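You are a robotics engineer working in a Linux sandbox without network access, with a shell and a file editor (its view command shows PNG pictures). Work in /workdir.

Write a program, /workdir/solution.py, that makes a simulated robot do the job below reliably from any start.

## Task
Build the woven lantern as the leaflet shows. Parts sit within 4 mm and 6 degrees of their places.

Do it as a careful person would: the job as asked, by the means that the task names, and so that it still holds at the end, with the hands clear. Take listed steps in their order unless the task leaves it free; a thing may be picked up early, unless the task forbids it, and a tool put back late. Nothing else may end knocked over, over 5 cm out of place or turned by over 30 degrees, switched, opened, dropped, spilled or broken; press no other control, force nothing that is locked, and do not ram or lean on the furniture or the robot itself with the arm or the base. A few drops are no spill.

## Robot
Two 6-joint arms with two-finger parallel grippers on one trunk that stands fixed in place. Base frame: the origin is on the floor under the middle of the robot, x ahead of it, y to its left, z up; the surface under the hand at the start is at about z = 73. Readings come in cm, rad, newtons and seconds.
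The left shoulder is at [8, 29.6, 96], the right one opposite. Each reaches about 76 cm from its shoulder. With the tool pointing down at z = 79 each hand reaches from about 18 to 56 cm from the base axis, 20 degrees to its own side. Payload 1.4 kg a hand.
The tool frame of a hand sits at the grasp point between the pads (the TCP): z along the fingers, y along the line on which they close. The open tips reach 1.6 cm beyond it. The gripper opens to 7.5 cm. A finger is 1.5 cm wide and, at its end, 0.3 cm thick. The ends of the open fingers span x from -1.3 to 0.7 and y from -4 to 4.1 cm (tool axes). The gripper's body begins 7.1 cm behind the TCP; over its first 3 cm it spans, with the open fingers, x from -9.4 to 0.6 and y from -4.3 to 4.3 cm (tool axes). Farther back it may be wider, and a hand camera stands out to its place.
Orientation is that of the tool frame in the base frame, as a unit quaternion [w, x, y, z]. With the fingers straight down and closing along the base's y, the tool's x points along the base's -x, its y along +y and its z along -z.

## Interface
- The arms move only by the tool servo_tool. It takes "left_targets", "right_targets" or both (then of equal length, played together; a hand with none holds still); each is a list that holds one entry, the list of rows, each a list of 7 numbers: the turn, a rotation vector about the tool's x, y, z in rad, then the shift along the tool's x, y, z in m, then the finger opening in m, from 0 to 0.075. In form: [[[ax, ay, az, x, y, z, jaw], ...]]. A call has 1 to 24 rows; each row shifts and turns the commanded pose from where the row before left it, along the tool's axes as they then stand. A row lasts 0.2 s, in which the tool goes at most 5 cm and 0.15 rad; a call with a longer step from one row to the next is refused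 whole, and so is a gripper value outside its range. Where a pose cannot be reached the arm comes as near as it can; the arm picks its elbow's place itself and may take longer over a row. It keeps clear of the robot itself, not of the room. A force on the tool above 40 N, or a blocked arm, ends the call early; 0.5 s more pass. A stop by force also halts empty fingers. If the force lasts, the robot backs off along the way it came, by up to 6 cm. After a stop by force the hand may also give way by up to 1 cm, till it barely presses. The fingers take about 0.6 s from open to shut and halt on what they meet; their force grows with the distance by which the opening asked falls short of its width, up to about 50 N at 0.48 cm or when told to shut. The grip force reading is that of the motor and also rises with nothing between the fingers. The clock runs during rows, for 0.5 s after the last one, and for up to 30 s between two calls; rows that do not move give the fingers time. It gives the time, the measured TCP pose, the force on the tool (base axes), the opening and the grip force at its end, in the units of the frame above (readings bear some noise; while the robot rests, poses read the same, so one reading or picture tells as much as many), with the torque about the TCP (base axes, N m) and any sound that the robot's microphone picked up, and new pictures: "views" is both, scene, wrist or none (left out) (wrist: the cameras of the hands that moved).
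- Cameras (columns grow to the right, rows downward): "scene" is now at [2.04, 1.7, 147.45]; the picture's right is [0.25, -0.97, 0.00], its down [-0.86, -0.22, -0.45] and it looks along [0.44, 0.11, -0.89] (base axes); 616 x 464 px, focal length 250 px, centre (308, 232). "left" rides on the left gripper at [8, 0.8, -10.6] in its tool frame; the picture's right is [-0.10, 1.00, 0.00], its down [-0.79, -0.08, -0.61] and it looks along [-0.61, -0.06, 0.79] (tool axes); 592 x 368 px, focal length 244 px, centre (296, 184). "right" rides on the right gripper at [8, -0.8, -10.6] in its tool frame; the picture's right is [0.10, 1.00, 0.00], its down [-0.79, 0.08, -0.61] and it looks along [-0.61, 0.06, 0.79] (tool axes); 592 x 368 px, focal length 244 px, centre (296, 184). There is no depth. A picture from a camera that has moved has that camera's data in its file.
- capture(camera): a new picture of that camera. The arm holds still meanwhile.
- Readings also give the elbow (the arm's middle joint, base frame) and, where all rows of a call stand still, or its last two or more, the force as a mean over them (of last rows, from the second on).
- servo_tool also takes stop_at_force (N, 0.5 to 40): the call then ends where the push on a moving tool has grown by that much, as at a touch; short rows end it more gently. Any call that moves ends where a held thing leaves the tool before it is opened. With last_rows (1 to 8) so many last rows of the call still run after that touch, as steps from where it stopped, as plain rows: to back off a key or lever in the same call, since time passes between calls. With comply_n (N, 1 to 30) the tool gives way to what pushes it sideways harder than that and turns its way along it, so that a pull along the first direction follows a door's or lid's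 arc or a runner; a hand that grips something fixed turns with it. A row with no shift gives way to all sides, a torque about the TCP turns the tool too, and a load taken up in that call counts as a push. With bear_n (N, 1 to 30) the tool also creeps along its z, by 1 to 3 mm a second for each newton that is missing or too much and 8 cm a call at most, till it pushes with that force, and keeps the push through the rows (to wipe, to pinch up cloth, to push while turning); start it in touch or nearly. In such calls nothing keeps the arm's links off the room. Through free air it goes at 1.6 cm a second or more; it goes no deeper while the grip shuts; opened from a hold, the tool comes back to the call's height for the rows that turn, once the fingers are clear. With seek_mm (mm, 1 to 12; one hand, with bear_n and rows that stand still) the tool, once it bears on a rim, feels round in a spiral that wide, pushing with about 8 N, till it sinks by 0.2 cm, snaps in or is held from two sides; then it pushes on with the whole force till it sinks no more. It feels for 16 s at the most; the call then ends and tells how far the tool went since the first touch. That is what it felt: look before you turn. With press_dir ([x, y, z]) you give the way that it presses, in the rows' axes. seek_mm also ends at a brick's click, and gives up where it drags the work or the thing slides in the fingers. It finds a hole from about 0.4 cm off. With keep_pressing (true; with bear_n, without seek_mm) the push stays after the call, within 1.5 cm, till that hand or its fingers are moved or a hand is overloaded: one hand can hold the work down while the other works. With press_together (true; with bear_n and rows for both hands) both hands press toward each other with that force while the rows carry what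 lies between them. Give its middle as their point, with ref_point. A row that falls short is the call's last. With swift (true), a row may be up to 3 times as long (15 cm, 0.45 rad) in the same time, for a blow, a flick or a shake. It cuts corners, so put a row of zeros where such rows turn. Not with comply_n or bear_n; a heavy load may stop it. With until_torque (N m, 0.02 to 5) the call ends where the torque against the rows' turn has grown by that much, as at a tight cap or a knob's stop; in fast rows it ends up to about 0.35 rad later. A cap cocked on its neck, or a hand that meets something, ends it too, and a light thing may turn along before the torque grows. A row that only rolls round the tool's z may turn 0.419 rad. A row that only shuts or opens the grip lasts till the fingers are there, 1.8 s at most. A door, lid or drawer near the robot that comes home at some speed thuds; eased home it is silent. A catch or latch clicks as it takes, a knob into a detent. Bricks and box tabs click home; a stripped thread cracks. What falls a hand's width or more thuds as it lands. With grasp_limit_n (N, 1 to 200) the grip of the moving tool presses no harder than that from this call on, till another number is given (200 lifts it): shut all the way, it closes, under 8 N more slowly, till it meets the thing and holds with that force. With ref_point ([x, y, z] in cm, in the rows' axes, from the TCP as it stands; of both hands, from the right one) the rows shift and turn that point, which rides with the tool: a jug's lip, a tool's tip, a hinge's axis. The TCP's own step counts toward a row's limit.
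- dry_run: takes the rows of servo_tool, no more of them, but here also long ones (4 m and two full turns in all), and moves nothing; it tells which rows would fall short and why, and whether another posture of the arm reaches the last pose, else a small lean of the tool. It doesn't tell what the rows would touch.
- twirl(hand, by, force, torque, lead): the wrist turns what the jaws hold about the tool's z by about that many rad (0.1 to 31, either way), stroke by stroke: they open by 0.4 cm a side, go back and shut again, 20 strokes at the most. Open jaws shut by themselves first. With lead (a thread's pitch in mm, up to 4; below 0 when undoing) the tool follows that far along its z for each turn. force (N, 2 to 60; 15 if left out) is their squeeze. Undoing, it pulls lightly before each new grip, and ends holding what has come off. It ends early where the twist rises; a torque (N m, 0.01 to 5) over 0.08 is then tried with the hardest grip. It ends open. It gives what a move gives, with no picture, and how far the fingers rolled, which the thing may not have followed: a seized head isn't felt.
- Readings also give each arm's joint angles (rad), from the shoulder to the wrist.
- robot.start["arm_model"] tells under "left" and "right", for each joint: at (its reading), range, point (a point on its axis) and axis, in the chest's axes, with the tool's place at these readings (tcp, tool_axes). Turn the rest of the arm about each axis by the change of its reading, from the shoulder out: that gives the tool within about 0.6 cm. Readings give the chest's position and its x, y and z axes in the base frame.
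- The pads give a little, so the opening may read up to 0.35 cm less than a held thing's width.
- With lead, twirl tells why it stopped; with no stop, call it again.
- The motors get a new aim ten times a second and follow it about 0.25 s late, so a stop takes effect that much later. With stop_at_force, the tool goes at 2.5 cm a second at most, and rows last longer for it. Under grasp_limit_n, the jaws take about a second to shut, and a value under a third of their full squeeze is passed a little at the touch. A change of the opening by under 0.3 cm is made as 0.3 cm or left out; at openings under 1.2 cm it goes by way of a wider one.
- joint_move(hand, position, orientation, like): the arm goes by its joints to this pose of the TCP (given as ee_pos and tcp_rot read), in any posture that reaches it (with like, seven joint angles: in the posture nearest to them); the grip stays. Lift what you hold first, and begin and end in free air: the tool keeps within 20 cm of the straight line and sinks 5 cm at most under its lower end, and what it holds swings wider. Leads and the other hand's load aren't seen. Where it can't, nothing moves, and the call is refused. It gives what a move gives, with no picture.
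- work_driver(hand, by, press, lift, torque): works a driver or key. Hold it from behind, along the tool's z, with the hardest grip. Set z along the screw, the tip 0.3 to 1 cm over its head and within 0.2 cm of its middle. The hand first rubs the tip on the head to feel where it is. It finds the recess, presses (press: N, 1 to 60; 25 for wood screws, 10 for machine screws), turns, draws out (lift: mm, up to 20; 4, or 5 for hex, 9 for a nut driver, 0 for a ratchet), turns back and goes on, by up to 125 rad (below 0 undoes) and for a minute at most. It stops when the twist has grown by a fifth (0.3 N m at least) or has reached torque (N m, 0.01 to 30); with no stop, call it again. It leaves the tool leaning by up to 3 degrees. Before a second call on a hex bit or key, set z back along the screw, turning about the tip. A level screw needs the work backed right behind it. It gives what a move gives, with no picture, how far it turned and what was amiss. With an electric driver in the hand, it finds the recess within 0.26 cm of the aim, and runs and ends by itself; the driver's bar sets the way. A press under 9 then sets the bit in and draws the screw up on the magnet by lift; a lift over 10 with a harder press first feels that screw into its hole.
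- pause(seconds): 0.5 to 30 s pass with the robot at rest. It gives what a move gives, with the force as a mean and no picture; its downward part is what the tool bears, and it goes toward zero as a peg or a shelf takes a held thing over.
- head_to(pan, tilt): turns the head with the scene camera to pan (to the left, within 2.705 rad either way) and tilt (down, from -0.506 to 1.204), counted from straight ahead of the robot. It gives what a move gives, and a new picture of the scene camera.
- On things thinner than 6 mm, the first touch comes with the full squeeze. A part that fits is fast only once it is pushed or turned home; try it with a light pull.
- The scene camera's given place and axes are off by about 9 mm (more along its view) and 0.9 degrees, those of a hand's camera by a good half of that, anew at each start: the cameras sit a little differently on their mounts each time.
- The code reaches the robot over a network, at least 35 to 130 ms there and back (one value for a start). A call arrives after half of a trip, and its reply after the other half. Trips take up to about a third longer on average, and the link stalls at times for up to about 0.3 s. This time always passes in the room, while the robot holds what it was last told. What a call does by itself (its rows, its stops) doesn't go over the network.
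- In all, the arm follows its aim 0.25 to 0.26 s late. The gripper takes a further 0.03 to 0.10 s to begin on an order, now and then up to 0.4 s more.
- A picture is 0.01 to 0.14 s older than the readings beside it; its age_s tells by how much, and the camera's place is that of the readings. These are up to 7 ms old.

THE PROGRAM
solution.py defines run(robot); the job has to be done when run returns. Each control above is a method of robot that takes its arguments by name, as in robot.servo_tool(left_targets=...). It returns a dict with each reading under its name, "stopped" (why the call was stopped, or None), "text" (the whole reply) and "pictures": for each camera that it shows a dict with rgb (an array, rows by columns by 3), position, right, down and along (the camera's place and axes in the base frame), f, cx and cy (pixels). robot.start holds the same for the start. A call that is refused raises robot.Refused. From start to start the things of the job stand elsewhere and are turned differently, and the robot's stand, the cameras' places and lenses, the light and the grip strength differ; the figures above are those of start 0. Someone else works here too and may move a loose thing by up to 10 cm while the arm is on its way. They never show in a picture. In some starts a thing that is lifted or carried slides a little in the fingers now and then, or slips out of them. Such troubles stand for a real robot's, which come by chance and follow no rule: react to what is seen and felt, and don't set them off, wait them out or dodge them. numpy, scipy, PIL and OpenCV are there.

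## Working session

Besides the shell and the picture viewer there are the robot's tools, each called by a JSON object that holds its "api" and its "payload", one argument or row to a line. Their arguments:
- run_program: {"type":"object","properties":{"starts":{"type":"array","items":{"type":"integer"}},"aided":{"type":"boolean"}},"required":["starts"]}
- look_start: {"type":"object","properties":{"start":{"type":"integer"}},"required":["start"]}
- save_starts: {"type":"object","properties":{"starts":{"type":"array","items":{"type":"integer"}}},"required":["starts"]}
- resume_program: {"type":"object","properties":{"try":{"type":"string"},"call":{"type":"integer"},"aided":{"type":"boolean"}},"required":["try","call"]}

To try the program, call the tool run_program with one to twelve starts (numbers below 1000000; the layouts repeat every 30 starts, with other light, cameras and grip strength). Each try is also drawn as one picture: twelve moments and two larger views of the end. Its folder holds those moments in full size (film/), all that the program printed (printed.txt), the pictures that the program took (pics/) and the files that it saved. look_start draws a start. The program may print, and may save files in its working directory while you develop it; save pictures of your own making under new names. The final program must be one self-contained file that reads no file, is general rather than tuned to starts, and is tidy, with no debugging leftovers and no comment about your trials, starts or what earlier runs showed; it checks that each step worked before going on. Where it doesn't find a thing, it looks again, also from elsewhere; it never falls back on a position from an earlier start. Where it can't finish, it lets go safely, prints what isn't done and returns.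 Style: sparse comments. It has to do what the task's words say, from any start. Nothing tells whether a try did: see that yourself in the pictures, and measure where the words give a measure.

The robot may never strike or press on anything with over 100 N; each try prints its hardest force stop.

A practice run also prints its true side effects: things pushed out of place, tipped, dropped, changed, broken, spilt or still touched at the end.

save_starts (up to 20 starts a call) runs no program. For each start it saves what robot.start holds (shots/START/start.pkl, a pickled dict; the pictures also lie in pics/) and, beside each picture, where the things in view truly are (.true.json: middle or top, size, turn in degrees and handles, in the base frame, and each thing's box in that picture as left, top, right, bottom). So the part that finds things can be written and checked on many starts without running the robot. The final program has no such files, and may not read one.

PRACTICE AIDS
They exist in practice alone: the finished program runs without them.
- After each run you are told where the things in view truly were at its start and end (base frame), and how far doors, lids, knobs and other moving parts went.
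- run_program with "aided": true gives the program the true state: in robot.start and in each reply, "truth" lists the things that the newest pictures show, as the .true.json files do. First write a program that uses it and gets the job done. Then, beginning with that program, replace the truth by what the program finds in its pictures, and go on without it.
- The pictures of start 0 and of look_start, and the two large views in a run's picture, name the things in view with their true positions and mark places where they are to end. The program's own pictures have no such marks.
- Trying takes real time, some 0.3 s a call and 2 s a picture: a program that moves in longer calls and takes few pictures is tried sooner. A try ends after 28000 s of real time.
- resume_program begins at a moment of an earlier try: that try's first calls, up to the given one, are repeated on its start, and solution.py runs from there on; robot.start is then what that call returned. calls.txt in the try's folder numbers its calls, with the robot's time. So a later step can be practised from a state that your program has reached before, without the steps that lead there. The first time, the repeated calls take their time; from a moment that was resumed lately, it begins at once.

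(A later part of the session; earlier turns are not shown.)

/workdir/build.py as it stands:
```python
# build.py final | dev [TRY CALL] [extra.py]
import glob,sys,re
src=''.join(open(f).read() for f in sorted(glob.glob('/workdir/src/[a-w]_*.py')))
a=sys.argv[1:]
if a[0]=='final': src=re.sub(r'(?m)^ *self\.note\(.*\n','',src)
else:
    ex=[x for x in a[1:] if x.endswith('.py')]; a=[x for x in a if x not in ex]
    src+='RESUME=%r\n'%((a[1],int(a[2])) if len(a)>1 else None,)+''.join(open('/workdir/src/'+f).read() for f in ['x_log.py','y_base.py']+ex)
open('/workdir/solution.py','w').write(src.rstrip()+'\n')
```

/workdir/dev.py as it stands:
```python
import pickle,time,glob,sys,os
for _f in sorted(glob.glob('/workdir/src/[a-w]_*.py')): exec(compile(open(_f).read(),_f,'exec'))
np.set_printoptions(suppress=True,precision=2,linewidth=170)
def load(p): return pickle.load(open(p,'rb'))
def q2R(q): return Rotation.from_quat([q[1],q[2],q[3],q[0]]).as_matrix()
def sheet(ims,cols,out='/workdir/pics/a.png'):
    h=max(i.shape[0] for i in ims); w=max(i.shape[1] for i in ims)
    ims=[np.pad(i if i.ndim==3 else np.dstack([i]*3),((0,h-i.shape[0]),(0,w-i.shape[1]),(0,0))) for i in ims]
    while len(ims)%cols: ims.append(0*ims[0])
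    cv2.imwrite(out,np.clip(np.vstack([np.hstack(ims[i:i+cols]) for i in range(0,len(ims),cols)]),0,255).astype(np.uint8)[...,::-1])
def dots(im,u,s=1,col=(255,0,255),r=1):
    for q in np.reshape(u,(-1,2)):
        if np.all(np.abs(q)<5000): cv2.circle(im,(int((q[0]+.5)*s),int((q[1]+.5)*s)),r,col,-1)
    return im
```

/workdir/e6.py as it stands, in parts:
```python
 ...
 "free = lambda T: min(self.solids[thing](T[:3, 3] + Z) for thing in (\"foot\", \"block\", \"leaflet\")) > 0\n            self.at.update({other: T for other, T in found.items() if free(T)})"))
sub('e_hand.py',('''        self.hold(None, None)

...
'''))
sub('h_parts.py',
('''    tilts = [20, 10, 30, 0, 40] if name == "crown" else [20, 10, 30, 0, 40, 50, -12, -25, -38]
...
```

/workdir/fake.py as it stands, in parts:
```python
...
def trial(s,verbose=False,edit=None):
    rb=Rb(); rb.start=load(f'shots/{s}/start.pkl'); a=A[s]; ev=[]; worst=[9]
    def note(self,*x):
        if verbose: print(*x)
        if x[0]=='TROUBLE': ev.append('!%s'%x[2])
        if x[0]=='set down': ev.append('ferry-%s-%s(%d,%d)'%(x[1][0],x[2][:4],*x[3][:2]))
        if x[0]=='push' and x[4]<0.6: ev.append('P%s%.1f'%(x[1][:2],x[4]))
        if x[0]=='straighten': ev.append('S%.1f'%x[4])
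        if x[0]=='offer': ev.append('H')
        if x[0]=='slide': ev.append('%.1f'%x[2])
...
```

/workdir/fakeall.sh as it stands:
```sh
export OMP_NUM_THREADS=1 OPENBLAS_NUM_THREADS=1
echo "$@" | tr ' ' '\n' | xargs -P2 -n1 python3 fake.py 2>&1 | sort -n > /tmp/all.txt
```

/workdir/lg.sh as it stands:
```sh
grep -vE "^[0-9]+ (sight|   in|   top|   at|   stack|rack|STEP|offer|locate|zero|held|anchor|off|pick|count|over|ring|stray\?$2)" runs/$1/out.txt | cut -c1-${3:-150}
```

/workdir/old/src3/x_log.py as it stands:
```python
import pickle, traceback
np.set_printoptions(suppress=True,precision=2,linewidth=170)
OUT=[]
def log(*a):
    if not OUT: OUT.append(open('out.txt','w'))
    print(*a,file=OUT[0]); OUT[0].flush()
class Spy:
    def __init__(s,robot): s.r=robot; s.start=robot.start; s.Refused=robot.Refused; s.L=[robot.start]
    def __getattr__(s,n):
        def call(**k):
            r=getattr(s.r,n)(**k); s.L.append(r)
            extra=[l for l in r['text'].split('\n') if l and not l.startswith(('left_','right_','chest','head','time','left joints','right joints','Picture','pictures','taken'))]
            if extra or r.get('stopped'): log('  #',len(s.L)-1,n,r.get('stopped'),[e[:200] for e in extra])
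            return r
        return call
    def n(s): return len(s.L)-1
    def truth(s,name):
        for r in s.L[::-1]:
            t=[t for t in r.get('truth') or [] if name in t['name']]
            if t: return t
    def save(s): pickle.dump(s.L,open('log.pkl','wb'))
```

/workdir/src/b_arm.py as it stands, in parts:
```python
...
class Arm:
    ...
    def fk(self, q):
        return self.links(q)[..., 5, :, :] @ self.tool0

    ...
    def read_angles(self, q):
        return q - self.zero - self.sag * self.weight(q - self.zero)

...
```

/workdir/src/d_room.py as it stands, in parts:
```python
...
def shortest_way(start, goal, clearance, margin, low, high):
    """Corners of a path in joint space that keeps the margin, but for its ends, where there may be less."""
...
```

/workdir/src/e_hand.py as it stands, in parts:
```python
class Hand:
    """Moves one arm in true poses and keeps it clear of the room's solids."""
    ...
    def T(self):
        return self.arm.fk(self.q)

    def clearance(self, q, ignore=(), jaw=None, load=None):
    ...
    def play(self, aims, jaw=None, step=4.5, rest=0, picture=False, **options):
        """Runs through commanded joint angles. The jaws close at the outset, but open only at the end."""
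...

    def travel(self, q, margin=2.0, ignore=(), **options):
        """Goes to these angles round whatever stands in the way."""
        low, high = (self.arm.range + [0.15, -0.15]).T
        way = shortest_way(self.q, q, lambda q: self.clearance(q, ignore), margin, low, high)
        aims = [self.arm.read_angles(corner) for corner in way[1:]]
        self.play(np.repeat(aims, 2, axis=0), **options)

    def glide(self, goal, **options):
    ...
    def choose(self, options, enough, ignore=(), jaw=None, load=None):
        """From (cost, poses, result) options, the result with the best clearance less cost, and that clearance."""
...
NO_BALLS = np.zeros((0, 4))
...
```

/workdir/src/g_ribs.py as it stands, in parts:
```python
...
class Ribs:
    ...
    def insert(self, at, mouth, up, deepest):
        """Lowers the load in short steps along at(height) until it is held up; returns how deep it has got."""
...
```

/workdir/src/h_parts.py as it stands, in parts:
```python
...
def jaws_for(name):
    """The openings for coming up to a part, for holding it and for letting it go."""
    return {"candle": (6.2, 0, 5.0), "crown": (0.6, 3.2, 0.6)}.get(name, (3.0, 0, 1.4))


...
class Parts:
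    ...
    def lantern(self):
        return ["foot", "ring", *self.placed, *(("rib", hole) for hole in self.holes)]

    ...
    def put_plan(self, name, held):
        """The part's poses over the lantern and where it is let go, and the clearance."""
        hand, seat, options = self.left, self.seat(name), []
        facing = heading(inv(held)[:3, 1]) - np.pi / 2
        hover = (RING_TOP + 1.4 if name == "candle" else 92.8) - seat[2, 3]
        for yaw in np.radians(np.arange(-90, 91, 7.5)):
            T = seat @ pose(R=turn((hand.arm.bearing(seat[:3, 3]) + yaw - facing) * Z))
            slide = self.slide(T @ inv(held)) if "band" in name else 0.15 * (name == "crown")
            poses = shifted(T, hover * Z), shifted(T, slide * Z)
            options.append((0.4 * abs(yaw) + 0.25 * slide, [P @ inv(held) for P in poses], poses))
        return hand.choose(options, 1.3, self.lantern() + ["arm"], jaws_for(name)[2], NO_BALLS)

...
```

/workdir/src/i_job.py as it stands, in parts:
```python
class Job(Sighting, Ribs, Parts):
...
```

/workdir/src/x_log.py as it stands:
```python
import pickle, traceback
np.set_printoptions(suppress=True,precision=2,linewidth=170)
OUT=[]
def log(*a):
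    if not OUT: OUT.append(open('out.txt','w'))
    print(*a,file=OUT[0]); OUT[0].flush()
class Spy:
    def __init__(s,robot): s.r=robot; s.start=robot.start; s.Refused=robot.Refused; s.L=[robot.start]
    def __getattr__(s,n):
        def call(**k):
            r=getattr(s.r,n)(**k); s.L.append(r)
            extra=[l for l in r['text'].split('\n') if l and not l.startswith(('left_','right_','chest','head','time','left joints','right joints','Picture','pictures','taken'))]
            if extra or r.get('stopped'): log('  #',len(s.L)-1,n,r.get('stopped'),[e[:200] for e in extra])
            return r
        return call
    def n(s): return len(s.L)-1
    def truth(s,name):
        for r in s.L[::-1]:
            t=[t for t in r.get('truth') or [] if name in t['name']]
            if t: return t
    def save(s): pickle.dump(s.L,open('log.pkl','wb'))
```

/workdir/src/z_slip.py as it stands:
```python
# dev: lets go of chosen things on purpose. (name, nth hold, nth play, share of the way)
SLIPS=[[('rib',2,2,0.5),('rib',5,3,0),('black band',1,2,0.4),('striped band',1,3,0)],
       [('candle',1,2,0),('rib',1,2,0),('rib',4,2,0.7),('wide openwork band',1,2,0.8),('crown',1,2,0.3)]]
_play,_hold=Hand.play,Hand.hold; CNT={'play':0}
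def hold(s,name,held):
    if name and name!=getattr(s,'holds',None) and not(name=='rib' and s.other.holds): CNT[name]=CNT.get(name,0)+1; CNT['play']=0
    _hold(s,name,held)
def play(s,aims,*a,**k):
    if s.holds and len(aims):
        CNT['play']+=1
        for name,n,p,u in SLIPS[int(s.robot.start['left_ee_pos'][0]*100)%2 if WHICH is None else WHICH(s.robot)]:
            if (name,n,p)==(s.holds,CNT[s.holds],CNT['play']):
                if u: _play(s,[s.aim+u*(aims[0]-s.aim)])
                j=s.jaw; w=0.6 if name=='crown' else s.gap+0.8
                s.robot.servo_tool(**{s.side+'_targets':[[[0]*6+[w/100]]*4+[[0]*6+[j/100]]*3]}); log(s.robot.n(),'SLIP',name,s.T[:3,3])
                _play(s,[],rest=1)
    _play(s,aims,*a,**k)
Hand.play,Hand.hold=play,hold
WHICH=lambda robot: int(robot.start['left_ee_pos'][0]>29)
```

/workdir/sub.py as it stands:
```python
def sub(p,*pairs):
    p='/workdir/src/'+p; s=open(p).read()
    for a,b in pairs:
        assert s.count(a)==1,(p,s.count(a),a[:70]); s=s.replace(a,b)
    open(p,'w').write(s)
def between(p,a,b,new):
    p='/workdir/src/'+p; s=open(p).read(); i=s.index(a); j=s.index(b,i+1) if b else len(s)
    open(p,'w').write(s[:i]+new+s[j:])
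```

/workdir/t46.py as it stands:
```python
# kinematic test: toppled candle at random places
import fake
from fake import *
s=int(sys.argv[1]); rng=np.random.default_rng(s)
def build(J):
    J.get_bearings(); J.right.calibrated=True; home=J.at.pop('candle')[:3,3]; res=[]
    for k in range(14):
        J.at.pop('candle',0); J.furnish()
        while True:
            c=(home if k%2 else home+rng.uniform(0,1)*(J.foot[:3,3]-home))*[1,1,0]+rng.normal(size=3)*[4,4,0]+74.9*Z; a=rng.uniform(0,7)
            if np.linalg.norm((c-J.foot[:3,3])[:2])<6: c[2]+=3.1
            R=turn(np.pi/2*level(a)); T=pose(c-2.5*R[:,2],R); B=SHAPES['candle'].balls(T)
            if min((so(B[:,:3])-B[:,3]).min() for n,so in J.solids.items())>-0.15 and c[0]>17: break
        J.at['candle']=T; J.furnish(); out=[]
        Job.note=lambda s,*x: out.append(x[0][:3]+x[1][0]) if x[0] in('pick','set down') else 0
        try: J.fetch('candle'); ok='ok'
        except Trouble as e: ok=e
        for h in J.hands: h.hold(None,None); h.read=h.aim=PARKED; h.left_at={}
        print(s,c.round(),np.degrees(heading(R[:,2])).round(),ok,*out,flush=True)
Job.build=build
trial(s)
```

```bash
cd /workdir && python3 - <<'EOF'
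from sub import *
sub('h_parts.py',('return hand.choose(options, 1.3, self.lantern() + ["arm"], jaws_for(name)[2], NO_BALLS)','return hand.choose(options, 1.3, self.lantern() + [name, "arm"], jaws_for(name)[2], NO_BALLS)'))
from dev import *
print([(s,round(load(f'shots/{s}/start.pkl')['left_ee_pos'][0],1)) for s in range(30)])
print(load('runs/031_start66/log.pkl')[0]['left_ee_pos'],load('runs/031_start73/log.pkl')[0]['left_ee_pos'])
EOF
cat src/g_ribs.py
```

```text
[(0, 31.6), (1, 32.0), (2, 31.3), (3, 32.4), (4, 31.6), (5, 28.8), (6, 26.8), (7, 30.4), (8, 29.0), (9, 26.9), (10, 31.3), (11, 31.0), (12, 26.1), (13, 31.7), (14, 27.3), (15, 30.9), (16, 28.1), (17, 30.6), (18, 29.6), (19, 30.4), (20, 31.5), (21, 25.7), (22, 29.9), (23, 27.2), (24, 32.4), (25, 31.8), (26, 28.7), (27, 31.2), (28, 30.2), (29, 30.7)]
[28.72, 42.16, 96.25] [31.34, 11.43, 99.73]
def top_grip(slant, point=(-0.2, 0, 0.3), depth=1.1):
    """A rib's pose in the frame of a tool that holds it by its top, its tip slanted toward the camera."""
    R = attitude(0, slant).T
    return pose(point - (RIB_LEN - depth) * R[:, 2], R)


class Ribs:
    """The steps that carry the ribs from the rack to the foot. Only the left hand plants them."""

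    def racked(self, slot):
        return pose(apply(self.rack, RACK_HOLES[slot] - RACK_DEPTH * Z))

    def planted(self, hole, more=0.04):
        """The pose of a rib that stands in this hole of the foot, and leans by more than the hole does."""
        out = self.foot[:3, :3] @ around(8)[hole]
        R = turn((LEAN + more) * np.cross(out, Z) - self.holes.get(hole, 0) / RIB_LEN * out)
        return pose(self.foot[:3, 3] + HOLE_CIRCLE * out, R) @ pose(-HOLE_DEPTH * Z)

    def top_grips(self, hand):
        """Grips on a rib's top, the best first. The left hand has to see the rib's tip and reach the next hole."""
        if hand is self.right:
            return [top_grip(slant) for slant in np.radians([30, 38, 22, 46])]
        camera = View(self.robot.start["pictures"]["left"], hand.mount)
        grips = [top_grip(slant) for slant in np.radians(np.arange(25, 10, -0.5))]
        grips = [min(grips, key=lambda held: abs(camera.pixel(held[:3, 3])[1] - row)) for row in (36, 27, 20)]
        seat = self.planted(self.next_hole()) @ pose(Z, turn(hand.arm.bearing(self.foot[:3, 3]) * Z))
        return [held for held in grips if hand.arm.ik(seat @ inv(held), spare=0.18) is not None] or grips[-1:]

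    def next_hole(self):
        far = lambda hole: np.linalg.norm(self.planted(hole)[:3, 3] - self.left.arm.point[0])
        return max(set(range(8)) - set(self.holes), key=far)

    def draw_plan(self, hand, slot, rib):
        """The poses above, on and after the grip of a rib in the rack, with that grip; and their clearance."""
        bearing, options = hand.arm.bearing(rib[:3, 3]), []
        steps = pose(3.3 * Z, turn(-0.04 * Y)), pose(), pose(3.8 * Z, turn(-0.045 * Y))
        for rank, held in enumerate(self.top_grips(hand)):
            for yaw in np.radians([0, 12, -12, 25, -25, 40, -40]):
                poses = [rib @ pose(R=turn((bearing + yaw) * Z)) @ step @ inv(held) for step in steps]
                options.append((0.6 * abs(yaw) + 0.15 * rank, poses, (*poses, held)))
        return hand.choose(options, 1.2, [("rack", slot), "arm"], 2.8)

    def add_rib(self):
        if not self.left.holds and not self.right.holds:
            self.fetch_rib()
        if self.left.holds and not self.good_grip:
            self.hand_over(self.left)
        if self.right.holds:
            self.hand_over(self.right)
        self.plant_rib(self.next_hole())

    def fetch_rib(self):
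        if len(self.slots) + len(self.holes) < 8 and self.fetch_stray(6 if self.slots else None):
            return
        self.slots = self.slots or set(range(8))
        self.furnish()
        for least, hand in itertools.product((0.7, 0.3), self.hands):
            for slot in sorted(self.slots, key=lambda slot: np.linalg.norm(self.racked(slot)[:3, 3] - hand.arm.point[0])):
                if self.draw_plan(hand, slot, self.racked(slot))[1] > least and self.draw_rib(hand, slot):
                    return
        raise Trouble("no rib is to be found in reach")

    def draw_rib(self, hand, slot):
        """Draws the rib from this slot of the rack, if there is one."""
        self.ready(hand)
        first = self.draw_plan(hand, slot, self.racked(slot))[0]
        if first is None:
            return False
        hand.go(first[0], jaw=2.8, rest=1, picture=True)
        rib, sure = find_standing_rib(hand.view(), self.racked(slot))
        self.note("rack", hand.side, slot, apply(rib, RIB_LEN * Z) - self.racked(slot)[:3, 3], sure)
        if sure > 0.9:
            _, grip, lifted, held = self.draw_plan(hand, slot, rib)[0] or first
            self.grasp_rib(hand, grip, held)
            hand.glide(lifted, step=1.2)
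        self.slots.remove(slot)
        self.furnish()
        return sure > 0.9

    def grasp_rib(self, hand, grip, held, lying=False):
        hand.glide(shifted(grip, lying * Z), step=1.5)
        hand.settle(shifted(grip, lying * Z), 0.15)
        if lying:
            hand.nudge(np.r_[0, 0, 0, -1.3 * Z], step=0.5)
        hand.grip(0)
        if not 0.4 < hand.gap < 1:
            hand.grip(2.8)
            raise Trouble("the fingers missed a rib")
        hand.hold("rib", shifted(held, (inv(hand.T) @ grip)[:3, 3] * [1, 0, 1]))
        self.good_grip = not lying

    def fetch_stray(self, looks):
        """Searches the table for a rib that has fallen, and picks it up."""
        standing = np.vstack([NO_BALLS, *map(rib_balls, [*map(self.racked, self.slots), *map(self.planted, self.holes)])])
        for view, spot in itertools.islice(self.table_views(standing), looks):
            score, ends = search_lying_rib(view, spot, 18)
            near = ends.mean(0)
            self.note("stray?", spot[:2], round(score, 2), near[:2])
            for hand in sorted(self.hands, key=lambda hand: np.linalg.norm(near - hand.arm.point[0])) * int(score > 0.36):
                self.ready(hand)
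                sides = (0.7, 0.3, 18), (-0.7, 0.3, 18), (0, -0.2, 18)
                views = [hand.view(standing) for side in sides if self.look_at(hand, near, *side)]
                rib, sure = find_lying_rib(views, near) if len(views) > 1 else (None, 0)
                plan, room = hand.choose(self.stray_options(hand, rib), 1, ["table", "arm"], 2.4) if sure > 0.38 else (None, 0)
                self.note("stray", hand.side, round(sure, 2), round(room, 2), rib is not None and apply(rib, [0 * Z, RIB_LEN * Z]).ravel())
                if room > 0.1:
                    grip, held, way_out = plan
                    hand.go(shifted(grip, 5 * Z), jaw=2.4)
                    self.grasp_rib(hand, grip, held, lying=True)
                    hand.glide(shifted(grip, way_out + 0.4 * Z), step=1)
                    hand.rise(5 * Z)
                    return True
        return False

    def stray_options(self, hand, rib):
        """Grips from above on a fallen rib, each with the shift along it that draws it from under the planted ones."""
        middle = apply(rib, RIB_LEN / 2 * Z)
        cage = [self.solids["table"], *(self.solids["rib", hole] for hole in self.holes)]
        for up in (rib[:3, 2], -rib[:3, 2]):
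            swept = line(middle - RIB_LEN / 2 * up, middle + RIB_LEN / 2 * up, 0.5) + np.arange(2, 18, 0.5)[:, None, None] * Z
            pull = next((d for d in range(0, 18, 2) if min(solid(swept + d * up).min() for solid in cage) > RIB_R), 18)
            for depth, tilt, flip, spin in itertools.product((3, 5.5, 8), (0, 0.35, -0.35, 0.7, -0.7), (1, -1), (0, 0.35, -0.35)):
                side = flip * unit(np.cross(Z, up))
                held = top_grip(flip * (np.pi / 2 + tilt), (0, 0, 1.1 + 0.8 * abs(tilt)), depth)
                grip = pose(middle - RIB_LEN / 2 * up, np.c_[np.cross(side, up), side, up] @ turn(spin * Z)) @ inv(held)
                poses = [shifted(grip, d * up + height * Z) for d in {0, pull / 2, pull} for height in (1, 5)]
                yield 0.03 * (depth + pull) + 0.4 * abs(tilt) + abs(spin), poses, (grip, held, pull * up)

    def meeting(self, giver):
        """How a rib is held out to the other hand: the giver's pose, the taker's poses and the taker's grip."""
        taker, best = giver.other, (0, None)
        held, across = self.top_grips(taker)[0], np.sign(taker.arm.point[0, 1])
        spins = [pose(R=turn(angle * Z)) for angle in np.radians(np.arange(0, 360, 20))]
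        for swing, rise, x in itertools.product((0, 0.4, -0.4), (0, 0.4, -0.4), (34, 40)):
            up = np.cos(rise) * level(across * (np.pi / 2 + swing)) + np.sin(rise) * Z
            rib = upright([x, 0, 107] - RIB_LEN / 2 * up, [x, 0, 107] + RIB_LEN / 2 * up)
            offers = [rib @ spin @ pose(RIB_LEN * Z, turn(np.pi * X)) @ inv(giver.held) for spin in spins]
            offer, room = giver.choose([(0, [T, T @ pose(-4 * Z)], T) for T in offers], 4, ["arm"])
            if room > best[0]:
                steps = [(pose(7 * Z, turn(s * 0.6 * Z)), pose(3.5 * Z), pose()) for s in (-1, 1)]
                takes = [[rib @ spin @ step @ inv(held) for step in some] for spin in spins for some in steps]
                take, also = taker.choose([(0, poses, poses) for poses in takes], 4, ["arm"], 2.8)
                best = max(best, (min(room, also), (offer, take, held)), key=lambda option: option[0])
                if best[0] > 2.5:
                    break
        if best[1] is None:
            raise Trouble("the hands cannot meet")
        return best[1]

    def hand_over(self, giver):
        taker = giver.other
        if not taker.calibrated:
            self.ready(taker)
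        self.ready(giver)
        offer, (aside, before, grip), held = self.meeting(giver)
        giver.go(offer, rest=1)
        rib = giver.T @ inv(offer) @ grip @ held
        taker.go(aside, jaw=2.8, rest=1, picture=True)
        views = [taker.view()]
        taker.glide(before, step=2.5, rest=1, picture=True)
        seen, sure = find_offered_rib(views + [taker.view()], rib)
        self.note("offer", giver.side, apply(seen, RIB_LEN * Z) - apply(rib, RIB_LEN * Z), offset(rib, seen)[:3], sure)
        if sure < 0.8:
            raise Trouble("the rib that is held out is not to be seen")
        self.grasp_rib(taker, seen @ pose(-0.5 * Z) @ inv(held), held)
        giver.let_go(2.8)
        giver.rise(-4 * giver.T[:3, 2])
        giver.park()

    def hole_options(self, hole):
        """Ways to plant a rib: it hovers with its tip beside the hole, so that the camera sees both."""
        hand, seat = self.left, self.planted(hole, -0.01)
        mouth, bearing = apply(seat, HOLE_DEPTH * Z), hand.arm.bearing(seat[:3, 3])
        others = [solid for name, solid in self.solids.items() if name[0] == "rib" or name == "ring"]
        for yaw in np.radians(np.arange(-60, 61, 10)):
            R = seat[:3, :3] @ turn((bearing + yaw) * Z)
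            eye = (pose(mouth, R) @ inv(hand.held) @ hand.mount)[:3, 3]
            sight = (eye - mouth) / ((eye - mouth) @ R[:, 2])
            for side, back in itertools.product((1, -1), (0, 0.06)):
                beside = 1.35 * side * R[:, 1]
                tip = mouth + 1.3 * sight + beside
                hover = upright(tip, mouth + 1.3 * sight + R @ [-back * RIB_LEN, 0, RIB_LEN], R)
                lines = np.vstack([line(end + sight, eye, 0.5) for end in (mouth, tip)])
                hidden = any(solid(lines).min() < 0.55 for solid in others)
                poses = [T @ inv(hand.held) for T in (hover, pose(mouth, R @ turn(-back * Y)), pose(seat[:3, 3], R))]
                yield 0.5 * abs(yaw) + 3 * back + hidden, poses, (poses[0], R, back, sight, beside * [1, 1, 0])

    def plant_rib(self, hole):
        hand = self.left
        self.ready(hand)
        expected, early, felt, depth = apply(self.planted(hole), HOLE_DEPTH * Z), 0, False, 0
        for attempt in range(6):
            choice, room = hand.choose(self.hole_options(hole), 0.7, ["foot", "table"], 1.4, NO_BALLS)
            if choice is None or room < 0:
                break
            hover, R, back, sight, beside = choice
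            if attempt:
                hand.glide(hover, step=1, rest=1, picture=True)
            else:
                hand.go(hover, margin=1.5, rest=1, picture=True)
            view = hand.view()
            held, sure, as_thought = find_held_rib(view, hand.T, hand.held)
            mouth, quality = find_hole(view, expected)
            self.note("over", hole, round(room, 2), mouth - expected, round(quality, 2), held[:3, 3], apply(held, RIB_LEN * Z), round(sure, 2), as_thought)
            if quality < 0.4 or np.linalg.norm(mouth - expected) > 0.7:
                raise Trouble("a hole of the foot is not in its place")
            if sure < 0.25:
                break
            hand.hold("rib", held)
            inward = unit(np.cross(Z, R[:, 2]))

            def lower(aim):
                """Lowers the tip along the camera's line of sight, then along the hole."""
                def at(height):
                    tip, deep = aim + height * R[:, 2] + max(height + 0.2, 0) * (sight - R[:, 2]), np.clip(-height, 0, 1)
                    return pose(tip, turn(0.03 * deep * inward) @ R @ turn(back * (deep - 1) * Y)) @ inv(held)
                return self.insert(at, aim, R[:, 2], 2.3), at(1)

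            if not felt and (depth > 0.3 or not as_thought):
                # The rib's reach is in doubt: a touch on the foot beside the hole tells it.
                depth, above = lower(mouth + beside)
                hand.glide(shifted(above, -depth * sight), step=0.7)
                early, felt = -depth, True
                self.note("felt", early)
            depth, above = lower(mouth + early * sight + 0.04 * max(attempt - 1, 0) * level(2.4 * attempt))
            if depth > (0.85 if felt else 1.15):
                return self.release_rib(hole, mouth - expected)
            hand.glide(above, step=0.7)
            early -= np.clip(depth + 0.1, -0.5, 0.3) * (depth < 0.3)
        self.good_grip = False
        raise Trouble("a rib does not go into its hole")

    def insert(self, at, mouth, up, deepest):
        """Lowers the load in short steps along at(height) until it is held up; returns how deep it has got."""
        hand, tip = self.left, self.left.held[:3, 3]
        hand.glide(at(1.15), step=1)
        height = asked = (apply(hand.T, tip) - mouth) @ up
        waits = 0
        while (hand.force @ up < 3.2 or height > 0.6) and height - asked < 0.8 and height > -deepest:
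            aside = np.linalg.norm(apply(at(height), tip) - apply(hand.T, tip))
            wait = height > 0.1 and aside > 0.1 + 0.12 * height and waits < 7
            step = 0 if wait else 0.35 if height > 0.7 else 0.25
            gain = 0.6 if height > -0.3 else 0.3
            hand.nudge(offset(at(height), at(height - step)) + gain * hand.correction(at(height), tip))
            height, asked, waits = (apply(hand.T, tip) - mouth) @ up, asked - step, waits + wait
            self.note("   in", round(asked, 2), round(height, 2), apply(hand.T, tip) - apply(at(height), tip), round(hand.force @ up, 1))
        hand.play([hand.aim + 0.5 * (hand.read - hand.aim)])
        return -height

    def release_rib(self, hole, error):
        """Leans the planted rib straight toward the middle, lets it go and sees that it stands."""
        hand, goal = self.left, shifted(self.planted(hole, 0.03), error)
        top, up = apply(hand.held, RIB_LEN * Z), goal[:3, 2]
        for _ in range(5):
            amiss = np.cross(up, np.cross(apply(goal, RIB_LEN * Z) - apply(hand.T, top), up))
            self.note("   top", amiss)
            if np.linalg.norm(amiss) < 0.14:
                break
            hand.nudge(0.7 * np.r_[np.cross(up, amiss) / RIB_LEN, amiss])
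        hand.let_go(1.6)
        hand.rise(3.4 * up)
        self.holes[hole] = 0
        self.furnish()
        if hole not in self.count_ribs():
            raise Trouble("a rib does not stand in its hole")

    def count_ribs(self):
        """Sees which holes hold a rib and how far each has slid sideways; returns their tops."""
        tops = find_rib_tops(self.apex_view(), self.foot, self.holes)
        P, outs = np.reshape(list(tops.values()), (-1, 3)) - self.foot[:3, 3], around(8)[list(tops)] @ self.foot[:3, :3].T
        misfit = lambda c: np.r_[np.sum((P - c) * outs, 1) - c[2], 0.3 * (c - 2.7 * Z)]
        middle = least_squares(misfit, 2.7 * Z, loss="soft_l1", f_scale=0.05).x
        self.holes = dict(zip(tops, np.sum((P - middle) * np.cross(Z, outs), 1)))
        self.note("count", list(self.holes), np.array(list(self.holes.values())))
        self.furnish()
        return tops

    def true_ribs(self):
        """Sets those ribs right that have slid sideways in their holes."""
        more, pushed = np.zeros((8, 3)), {}
        for allowed in (0.25, 0.3, 0.35, 0.4, 0.45, 0.45):
            tops = self.count_ribs()
            if len(tops) < 8:
                raise Trouble("not all ribs stand in the foot")
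            for hole, side in pushed.items():
                more[hole, side] += np.clip(side * self.holes[hole], -0.3, 0.3)
            sides = {hole: int(np.sign(slid)) for hole, slid in self.holes.items() if abs(slid) > allowed}
            pushed = {hole: side for hole, side in sides.items() if self.straighten(hole, side, tops, more[hole, side])}
            if not pushed:
                return

    def straighten(self, hole, side, tops, more):
        """Pushes a rib's top to its place with one finger, which slips in beside it from within the circle."""
        hand, beside, options = self.left, (hole + side) % 8, []
        place = tops[hole] - self.holes[hole] * np.cross(Z, self.foot[:3, :3] @ around(8)[hole])
        across = unit(tops[beside] - tops[hole])
        out = side * np.cross(across, Z)
        between = (tops[hole] + tops[beside]) / 2 - 0.12 * across
        end = place + (RIB_R - more) * across - 0.45 * out
        way = between - 1.9 * out + 2.5 * Z, between - 1.9 * out, between - 0.45 * out, end
        for facing, tilt, lean, y in itertools.product((out, -out), (0.35, 0.15, 0.55, 0), (0, 0.2, -0.2), (3.75, -4)):
            R = turn(lean * out) @ attitude(heading(facing), tilt)
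            pad = np.array([-0.2, y * np.sign(R[:, 1] @ across), 0.85])
            poses = [pose(point - R @ pad, R) for point in way]
            cost = 0.5 * abs(tilt - 0.35) + abs(lean) + 0.05 * (y < 0) - 0.1 * facing @ level(hand.arm.bearing(end))
            options.append((cost, poses, (poses, pad)))
        choice, room = hand.choose(options, 0.5, [("rib", other) for other in self.holes], 7.5)
        self.note("straighten", hole, side, round(more, 2), round(room, 2))
        if room < 0.1:
            return False
        (above, inside, slipped_in, pushed), pad = choice
        hand.go(above, margin=1.5, jaw=7.5)
        hand.glide(inside, step=1)
        hand.settle(inside, 0.1, pad)
        hand.glide(slipped_in, step=0.4)
        hand.shove(pushed, pad, -across)
        hand.glide(shifted(pushed, 0.45 * across), step=0.5)
        hand.rise(2.5 * Z)
        tops[hole], self.holes[hole] = place, 0
        self.furnish()
        return True
```

```bash
cd /workdir && python3 - <<'EOF'
s=open('src/z_slip.py').read(); i=s.index('SLIPS=[['); j=s.index('_play,_hold')
s=s[:i]+"""SLIPS=[[('candle',1,2,0.6),('black band',1,2,0.4),('narrow openwork band',1,3,0),('crown',1,2,0.3)],
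       [('candle',1,2,0),('rib',1,2,0),('wide openwork band',1,2,0.7),('red band',1,2,0.5)]]
"""+s[j:]
open('src/z_slip.py','w').write(s)
EOF
python3 build.py dev z_slip.py && bash fakeall.sh 14 1; cat /tmp/all.txt
```

```text
1 cand:t50 H3 tight0.5 H tight0.5 H tight0.4 9.2 V(19/32/37,-72/32/37) 7.2 !there is no free way for the arm FAIL holes=8 placed=3 41s
14 cand:t-38 ferry-r-cand(33,-10) H3 tight0.4 H tight0.4 H tight0.4 blac:t-37 5.2 V(3/32/37,-88/32/37) 7.0 ferry-r-stri(27,-22) 5.4 3.4 red :t-11 1.6 S1.8 S1.7 S1.8 S1.9 S1.9 S1.9 S1.9 S1.9 0.2 106s
```

```bash
cd /workdir && cat > /tmp/x.py <<'EOF'
import sys; sys.path.insert(0,'/workdir')
import fake, traceback
from fake import *
def attempt(self,step,*a):
    try: return step(*a)
    except Trouble: traceback.print_exc(); G['JJ']=self; h=self.left; print(h.q,h.T[:3,3],h.clearance(h.q)); raise SystemError
Job.attempt=attempt
trial(1,True)
EOF
python3 /tmp/x.py 2>&1 | tail -32 | cut -c1-170
```

```text
over 1 0.4 [0. 0. 0.] 1 [ 4.91  0.   16.51] [-0.53  0.   -0.75] 1 True
   in 0.8 0.8 [-0.  0.  0.] 0.1
   in 0.45 0.45 [-0.  0.  0.] 0.1
   in 0.2 0.2 [-0.  0.  0.] 0.1
   in -0.05 -0.05 [-0.  0.  0.] 0.1
   in -0.3 -0.3 [-0.  0.  0.] 0.1
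   in -0.55 -0.55 [-0.  0.  0.] 0.1
   in -0.8 -0.8 [-0.  0.  0.] 0.1
   in -1.05 -1.06 [-0.  0.  0.] 0.1
   in -1.3 -1.3 [-0.  0.  0.] 0.1
   in -1.55 -1.55 [-0.  0.  0.] 0.1
   in -1.8 -1.8 [-0.  0.  0.] 0.1
   in -2.05 -2.05 [-0.  0.  0.] 0.1
   in -2.3 -2.3 [-0.  0.  0.] 0.1
   top [ 0.08 -0.05 -0.02]
count [0, 1, 2, 3, 4, 5, 6, 7] [-0. -0. -0.  0.  0.  0.  0. -0.]
locate left black band [0. 0. 0.] 1
pick left black band [0. 0. 0.] 1 62.27128832515566 19.683498079413685
slide black band 9.2
off [-0.  0. -0.]
anchor [0. 0.] 1
   stack black band [0.26 0.24] 1
locate left wide openwork band [0. 0. 0.] 1
pick left wide openwork band [0. 0. 0.] 1 9.366368601827945 29.49870423110366
slide wide openwork band 7.2
off [-0.  0. -0.]
anchor [0. 0.] 1
   stack black band [-0.1  -0.34] 1
   stack wide openwork band [-0.31  0.16] 1
push wide openwork band [-0.89  0.46] 0.15 0.93
[ 0.11 -0.19  1.96  1.23  1.3  -1.09] [29.44 26.74 98.29] 8.503989312881734
1 cand:t50 H3 tight0.5 H tight0.5 H tight0.4 9.2 V(19/32/37,-72/32/37) 7.2 FAIL holes=8 placed=3 47s
```

```bash
cd /workdir && cat > /tmp/x.py <<'EOF'
import sys; sys.path.insert(0,'/workdir')
import fake, traceback
from fake import *
sw=G['shortest_way']
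def spy(start,goal,clearance,margin,low,high):
    try: return sw(start,goal,clearance,margin,low,high)
    except Trouble:
        h=G['JJ'].left; L=np.linspace(start,goal,21); print(start,goal,margin,clearance(L)); print(h.arm.fk(goal)); print({k:round(float(h.clearance(goal,[n for n in h.solids if n!=k]+['arm'])),2) for k in h.solids}); raise
G['shortest_way']=spy
def attempt(self,step,*a):
    G['JJ']=self
    try: return step(*a)
    except Trouble: raise SystemError
Job.attempt=attempt
trial(1)
EOF
python3 /tmp/x.py 2>&1 | tail -32 | cut -c1-600
```

```text
[ 0.11 -0.19  1.96  1.23  1.3  -1.09] [ 0.16 -0.18  2.79  0.25  1.48  0.95] 1.5 [ 8.5   7.61  6.75  5.93  5.2   4.51  3.77  3.04  2.43  1.85  1.16  0.53 -0.14 -0.37 -0.43 -0.73 -0.45 -0.17 -0.06 -0.24 -0.41]
[[-0.7  -0.66  0.26 23.92]
 [-0.71  0.69 -0.14 21.86]
 [-0.09 -0.28 -0.96 80.48]
 [ 0.    0.    0.    1.  ]]
{'table': 1.15, 'sill': 1.15, 'leaflet': 1.15, 'foot': 1.15, 'ring': 1.15, 'block': 1.15, ('rib', 0): 1.12, ('rib', 1): 0.04, ('rib', 2): 1.15, ('rib', 3): 1.15, ('rib', 4): 1.15, ('rib', 5): 1.15, ('rib', 6): 1.15, ('rib', 7): 1.15, 'candle': 1.15, 'black band': 1.15, 'wide openwork band': -0.41, 'striped band': 1.15, 'narrow openwork band': 1.15, 'red band': 1.15, 'crown': 1.15}
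1 cand:t50 H3 tight0.5 H tight0.5 H tight0.4 9.2 V(19/32/37,-72/32/37) 7.2 FAIL holes=8 placed=3 50s
```

```bash
cd /workdir && python3 - <<'EOF'
from sub import *
sub('e_hand.py',('''    def travel(self, q, margin=2.0, ignore=(), **options):
        """Goes to these angles round whatever stands in the way."""
        low, high = (self.arm.range + [0.15, -0.15]).T
        way = shortest_way(self.q, q, lambda q: self.clearance(q, ignore), margin, low, high)
        aims = [self.arm.read_angles(corner) for corner in way[1:]]
        self.play(np.repeat(aims, 2, axis=0), **options)
''','''    def travel(self, q, margin=2.0, jaw=None, **options):
        """Goes to these angles round whatever stands in the way."""
        low, high = (self.arm.range + [0.15, -0.15]).T
        gap = self.gap if jaw is None else min(jaw, self.gap)
        way = shortest_way(self.q, q, lambda q: self.clearance(q, jaw=gap), margin, low, high)
        aims = [self.arm.read_angles(corner) for corner in way[1:]]
        self.play(np.repeat(aims, 2, axis=0), jaw, **options)
'''))
EOF
grep -n "ignore=" src/*.py | grep -v "def "; cat fakeall.sh; timeout 560 bash fakeall.sh 1 10 23 15 8 24 2 17; cat /tmp/all.txt
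```

```text
export OMP_NUM_THREADS=1 OPENBLAS_NUM_THREADS=1
echo "$@" | tr ' ' '\n' | xargs -P2 -n1 python3 fake.py 2>&1 | sort -n > /tmp/all.txt
1 cand:t50 H3 tight0.5 H tight0.5 H tight0.4 9.2 V(19/32/37,-72/32/37) 7.2 5.4 3.4 1.4 S1.8 S1.8 S1.8 S1.9 S1.9 S2.0 S2.0 S1.8 ferry-r-crow(33,-1) 0.2 65s
2 H3 tight0.4 9.2 V(31/32/36,-60/32/36) 7.0 stri:t39 4.8 3.0 red :t0 1.4 S2.0 S2.0 S1.9 S1.9 S1.9 S1.8 S1.8 S1.8 0.2 87s
8 cand:t-25 ferry-r-cand(33,2) cand:t40 H tight0.3 9.2 V(28/32/36,-62/32/36) 7.0 5.4 3.4 red :t-11 1.4 S1.8 S1.8 S2.0 S2.0 S2.0 S1.9 S1.9 S1.8 0.2 67s
10 H3 tight0.4 9.2 V(20/32/37,-71/32/37) 7.0 5.4 3.4 red :t-11 1.2 S1.9 S1.9 S1.9 S1.9 S1.9 S2.0 S1.9 S1.9 ferry-r-crow(30,-1) 0.2 66s
15 cand:t-12 ferry-l-cand(33,2) cand:t40 H tight0.5 9.2 V(29/32/37,-61/32/37) 7.4 5.4 3.4 1.6 S1.8 S1.7 S1.8 S1.7 S1.8 S1.9 S1.9 S1.9 0.2 67s
17 H3 9.2 V(21/32/37,-69/32/37) 7.4 ferry-r-stri(27,-7) 5.4 3.0 1.4 S1.2 S1.9 S2.0 S1.7 S1.9 S1.8 S1.8 S1.9 0.2 87s
23 H8 9.4 V(18/32/37,-73/32/37) 7.4 ferry-r-stri(24,-19) 5.4 3.2 1.4 S2.0 S1.7 S2.0 S1.7 S1.8 S1.2 S1.9 S1.9 0.2 85s
24 H2 tight0.5 H tight0.3 blac:t48 8.0 V(30/32/37,-61/32/37) 7.2 stri:t48 4.8 3.4 red :t0 1.6 S2.0 S1.9 S1.8 S1.8 S1.8 S1.9 S1.9 S1.9 0.2 86s
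```

```bash
cd /workdir && python3 build.py dev z_slip.py
```

```text
(no output)
```

{"api": "run_program", "payload": {
  "starts": [74,61],
  "aided": true
}}

```text
start 74: the program ran to its end; ended at 1353 s after 624 calls; force stops 0; side effects: none; picture: runs/032_start74/film.png
truly, at the start (base frame, cm): drilled lantern foot middle [27.9, 11.6, 74.5], turned 95.0 degrees; battery candle middle [18.8, -21.3, 76.3], turned 17.0 degrees; cane rib middle [40.5, -6.7, 82.5], turned 90.0 degrees; cane rib middle [40.5, -10.9, 82.5], turned 90.0 degrees; cane rib middle [40.5, -15.1, 82.5], turned 90.0 degrees; cane rib middle [40.5, -19.3, 82.5], turned 90.0 degrees; cane rib middle [45.5, -6.7, 82.5], turned 90.0 degrees; cane rib middle [45.5, -10.9, 82.5], turned 90.0 degrees; cane rib middle [45.5, -15.1, 82.5], turned 90.0 degrees; cane rib middle [45.5, -19.3, 82.5], turned 90.0 degrees; black lantern band middle [23.4, 49.7, 74.5], turned -86.0 degrees; wide openwork band middle [41.8, 30.0, 74.5], turned -87.0 degrees; striped lantern band middle [34.7, -35.9, 74.5], turned 20.0 degrees; narrow openwork band middle [43.1, 49.0, 74.5], turned -167.0 degrees; red lantern band middle [24.7, 31.2, 74.5], turned -81.0 degrees; black lantern crown middle [24.2, -6.3, 74.3], turned 42.0 degrees
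truly, at the end (base frame, cm): drilled lantern foot middle [28.2, 11.8, 74.5], turned 93.0 degrees; battery candle middle [28.3, 11.8, 78.5], turned 32.0 degrees; cane rib middle [31.4, 8.5, 82.5], turned -31.0 degrees; cane rib middle [28.9, 7.2, 82.5], turned 104.0 degrees; cane rib middle [31.1, 15.3, 82.5], turned -31.0 degrees; cane rib middle [24.8, 9.5, 83.1], turned -69.0 degrees; cane rib middle [32.8, 11.6, 82.5], turned 104.0 degrees; cane rib middle [26.0, 5.0, 75.6], turned 126.0 degrees; cane rib middle [28.1, 16.3, 82.5], turned -52.0 degrees; cane rib middle [23.7, 12.0, 82.5], turned -76.0 degrees; black lantern band middle [23.4, 49.7, 74.5], turned -86.0 degrees; wide openwork band middle [41.8, 30.0, 74.5], turned -87.0 degrees; striped lantern band middle [34.7, -35.9, 74.5], turned 20.0 degrees; narrow openwork band middle [43.1, 49.0, 74.5], turned -167.0 degrees; red lantern band middle [24.7, 31.2, 74.5], turned -81.0 degrees; black lantern crown middle [24.2, -6.3, 74.3], turned 42.0 degrees
Not finished: the fingers missed a rib. Ribs missing: 1; parts missing: black band, wide openwork band, striped band, narrow openwork band, red band, crown.

start 61: the program ran to its end; ended at 354 s after 75 calls; force stops 0; side effects: none; picture: runs/032_start61/film.png
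truly, at the start (base frame, cm): drilled lantern foot middle [32.6, 18.0, 74.5], turned 102.0 degrees; battery candle middle [60.2, -5.9, 76.3], turned -19.0 degrees; cane rib middle [45.5, -1.7, 82.5], turned 90.0 degrees; cane rib middle [45.5, -5.9, 82.5], turned 90.0 degrees; cane rib middle [45.5, -10.1, 82.5], turned 90.0 degrees; cane rib middle [45.5, -14.3, 82.5], turned 90.0 degrees; cane rib middle [50.5, -1.7, 82.5], turned 90.0 degrees; cane rib middle [50.5, -5.9, 82.5], turned 90.0 degrees; cane rib middle [50.5, -10.1, 82.5], turned 90.0 degrees; cane rib middle [50.5, -14.3, 82.5], turned 90.0 degrees; black lantern band middle [30.9, 56.0, 74.5], turned 62.0 degrees; wide openwork band middle [46.7, 36.7, 74.5], turned -89.0 degrees; striped lantern band middle [32.7, -8.8, 74.5], turned -103.0 degrees; narrow openwork band middle [49.7, 57.6, 74.5], turned -85.0 degrees; red lantern band middle [31.2, 36.7, 74.5], turned -165.0 degrees; black lantern crown middle [53.0, -25.8, 74.3], turned 101.0 degrees
truly, at the end (base frame, cm): drilled lantern foot middle [32.6, 18.0, 74.5], turned 102.0 degrees; battery candle middle [65.3, -6.8, 74.9], turned -100.0 degrees; cane rib middle [45.5, -1.7, 82.5], turned 90.0 degrees; cane rib middle [45.5, -5.9, 82.5], turned 90.0 degrees; cane rib middle [45.5, -10.1, 82.5], turned 90.0 degrees; cane rib middle [45.5, -14.3, 82.5], turned 90.0 degrees; cane rib middle [50.5, -1.7, 82.5], turned 90.0 degrees; cane rib middle [50.5, -5.9, 82.5], turned 90.0 degrees; cane rib middle [50.5, -10.1, 82.5], turned 90.0 degrees; cane rib middle [50.5, -14.3, 82.5], turned 90.0 degrees; black lantern band middle [30.9, 56.0, 74.5], turned 62.0 degrees; wide openwork band middle [46.7, 36.7, 74.5], turned -89.0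 degrees; striped lantern band middle [32.7, -8.8, 74.5], turned -103.0 degrees; narrow openwork band middle [49.7, 57.6, 74.5], turned -85.0 degrees; red lantern band middle [31.2, 36.7, 74.5], turned -165.0 degrees; black lantern crown middle [53.0, -25.8, 74.3], turned 101.0 degrees
Not finished: the candle is out of reach. Ribs missing: 8; parts missing: candle, black band, wide openwork band, striped band, narrow openwork band, red band, crown.
```

```bash
cd /workdir && bash lg.sh 032_start74 | head -70; echo; bash lg.sh 032_start61 | head -20
```

```text
9 bearings [27.88 11.05 75.  ] [ 43.02 -13.53  76.45] [0.68 0.65 0.  ] ['narrow openwork band', 'wide openwork band', 'crown', 'striped band', 'red ba
22 set down right candle [ 33. -10.  73.]
23 SLIP candle [ 21.55 -22.78  81.61]
24 TROUBLE add_candle the candle is not in the fingers
29 survey {'narrow openwork band': array([42., 48.]), 'candle': array([ 22.8, -23.6]), 'wide openwork band': array([41.2, 29.2]), 'striped band': arra
30 foot [ 0.    0.    0.    0.06 -0.06  0.13] 0.8839285714285714
39 set down right candle [33. -1. 73.]
66 candle [-0.08 -0.09  0.28] 0.83
72 SLIP rib [39.49 -5.77 94.17]
73 TROUBLE add_rib the rib is not in the fingers
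79 survey {'narrow openwork band': array([42., 48.]), 'wide openwork band': array([41.2, 29.2]), 'striped band': array([ 35.6, -36.8]), 'crown': array
80 foot [0.   0.   0.   0.05 0.01 0.14] 0.8035714285714286
85 stray left 0.38 1.16 [39.56 -6.87 77.62 29.75  8.19 75.48]
202 felt 0.4156582822095526
392 stray left 0.19 0 [32.39  5.86 68.45 35.05 15.17 53.16]
397 stray right 0.22 0 [26.43  2.27 76.4  26.06 12.23 61.3 ]
402 stray left 0.32 0 [30.18 13.55 87.79 33.32 16.97 70.3 ]
407 stray right 0.09 0 [28.9  14.38 57.76 43.53 25.05 57.77]
415 stray right 0.47 0.31 [ 38.37 -23.66  75.7   38.57  -5.56  75.7 ]
421 TROUBLE add_rib the fingers missed a rib
426 survey {'narrow openwork band': array([42., 48.]), 'wide openwork band': array([41.2, 29.6]), 'striped band': array([ 35.6, -36.8]), 'crown': arra
427 foot [-0.    0.   -0.04  0.4   0.21  0.16] 0.59375
489 TROUBLE add_rib a hole of the foot is not in its place
494 survey {'narrow openwork band': array([42., 48.]), 'wide openwork band': array([41.2, 29.2]), 'striped band': array([ 35.6, -36.8]), 'crown': arra
495 foot [ 0.   -0.    0.01  0.1  -0.01  0.23] 0.45089285714285715
  # 496 servo_tool None ['heard: thud, thud']
496 TROUBLE add_rib the rib is not in the fingers
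501 survey {'narrow openwork band': array([42., 48.]), 'wide openwork band': array([41.2, 29.2]), 'striped band': array([ 35.6, -36.8]), 'crown': arra
502 foot [-0.   -0.   -0.   -0.08 -0.07  0.22] 0.4375
511 stray right 0.34 0 [18.16 -0.53 75.9  32.78 10.14 75.9 ]
516 stray left 0.38 0 [17.41 -1.35 76.48 31.92  9.46 76.73]
522 stray right 0.54 0.25 [ 38.38 -23.36  75.63  38.58  -5.26  75.63]
528 TROUBLE add_rib the fingers missed a rib
533 survey {'narrow openwork band': array([42., 48.]), 'wide openwork band': array([41.2, 29.2]), 'striped band': array([ 35.6, -36.8]), 'crown': arra
534 foot [ 0.    0.   -0.   -0.14  0.05  0.12] 0.4107142857142857
543 stray right 0.34 0 [18.   -0.63 75.52 32.35 10.33 74.38]
548 stray left 0.37 0 [17.26 -1.34 76.7  31.89  9.33 76.7 ]
554 stray right 0.45 0.2 [ 38.48 -23.56  75.59  38.68  -5.46  75.59]
560 TROUBLE add_rib the fingers missed a rib
564 survey {'narrow openwork band': array([42., 48.]), 'wide openwork band': array([41.2, 29.2]), 'crown': array([24.4, -6.8]), 'striped band': array(
565 foot [ 0.    0.   -0.    0.01 -0.03  0.16] 0.44642857142857145
574 stray right 0.36 0 [18.11 -0.67 75.64 32.45 10.3  74.49]
578 stray left 0.37 0 [17.28 -1.35 76.68 31.9   9.31 76.68]
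584 stray right 0.43 0.31 [ 38.38 -23.36  75.69  38.58  -5.26  75.69]
590 TROUBLE add_rib the fingers missed a rib
594 survey {'narrow openwork band': array([42., 48.]), 'wide openwork band': array([41.2, 29.6]), 'crown': array([24.4, -6.8]), 'striped band': array(
595 foot [-0.    0.    0.    0.07  0.07  0.16] 0.4017857142857143
604 stray right 0.36 0 [17.96 -0.62 75.54 32.52 10.11 74.8 ]
608 stray left 0.0 0 [  1.38 -14.32  74.55  15.02  -2.69  77.05]
614 stray right 0.51 0.32 [ 38.35 -23.66  75.71  38.55  -5.56  75.71]
620 TROUBLE add_rib the fingers missed a rib

9 bearings [32.84 17.4  75.  ] [48.02 -8.98 76.45] [0.04 1.8  0.  ] ['narrow openwork band', 'crown', 'striped band', 'wide openwork band', 'black ban
16 SLIP candle [60.29 -5.96 80.81]
17 TROUBLE add_candle the candle is not in the fingers
23 survey {'crown': array([ 52.8, -27.2]), 'narrow openwork band': array([50. , 56.8]), 'wide openwork band': array([47.2, 36. ]), 'striped band': arr
24 foot [ 0.   -0.    0.    0.12 -0.05  0.09] 0.9508928571428571
33 fallen candle [62.14 -7.6  75.17] [ 0.98 -0.17  0.  ] 0.8915777057471987
33 TROUBLE add_candle the candle is out of reach
  # 36 servo_tool stopped in row 22 (right hand): the arm was blocked; the commanded pose is now the measured one ['stops so far: 1', 'stopped in row 
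36 TROUBLE add_candle the right arm was held up
  # 37 servo_tool None ['stops so far: 1']
  # 38 servo_tool None ['stops so far: 1']
  # 39 servo_tool None ['stops so far: 1']
  # 40 head_to None ['stops so far: 1']
40 survey {'crown': array([ 52.8, -27.2]), 'narrow openwork band': array([50. , 56.8]), 'wide openwork band': array([47.2, 36. ]), 'striped band': arr
  # 41 servo_tool None ['stops so far: 1']
41 foot [ 0.   -0.   -0.   -0.05  0.02  0.07] 0.9464285714285714
  # 42 servo_tool None ['stops so far: 1']
  # 43 servo_tool None ['stops so far: 1']
  # 44 servo_tool None ['stops so far: 1']
  # 45 servo_tool None ['stops so far: 1']
```

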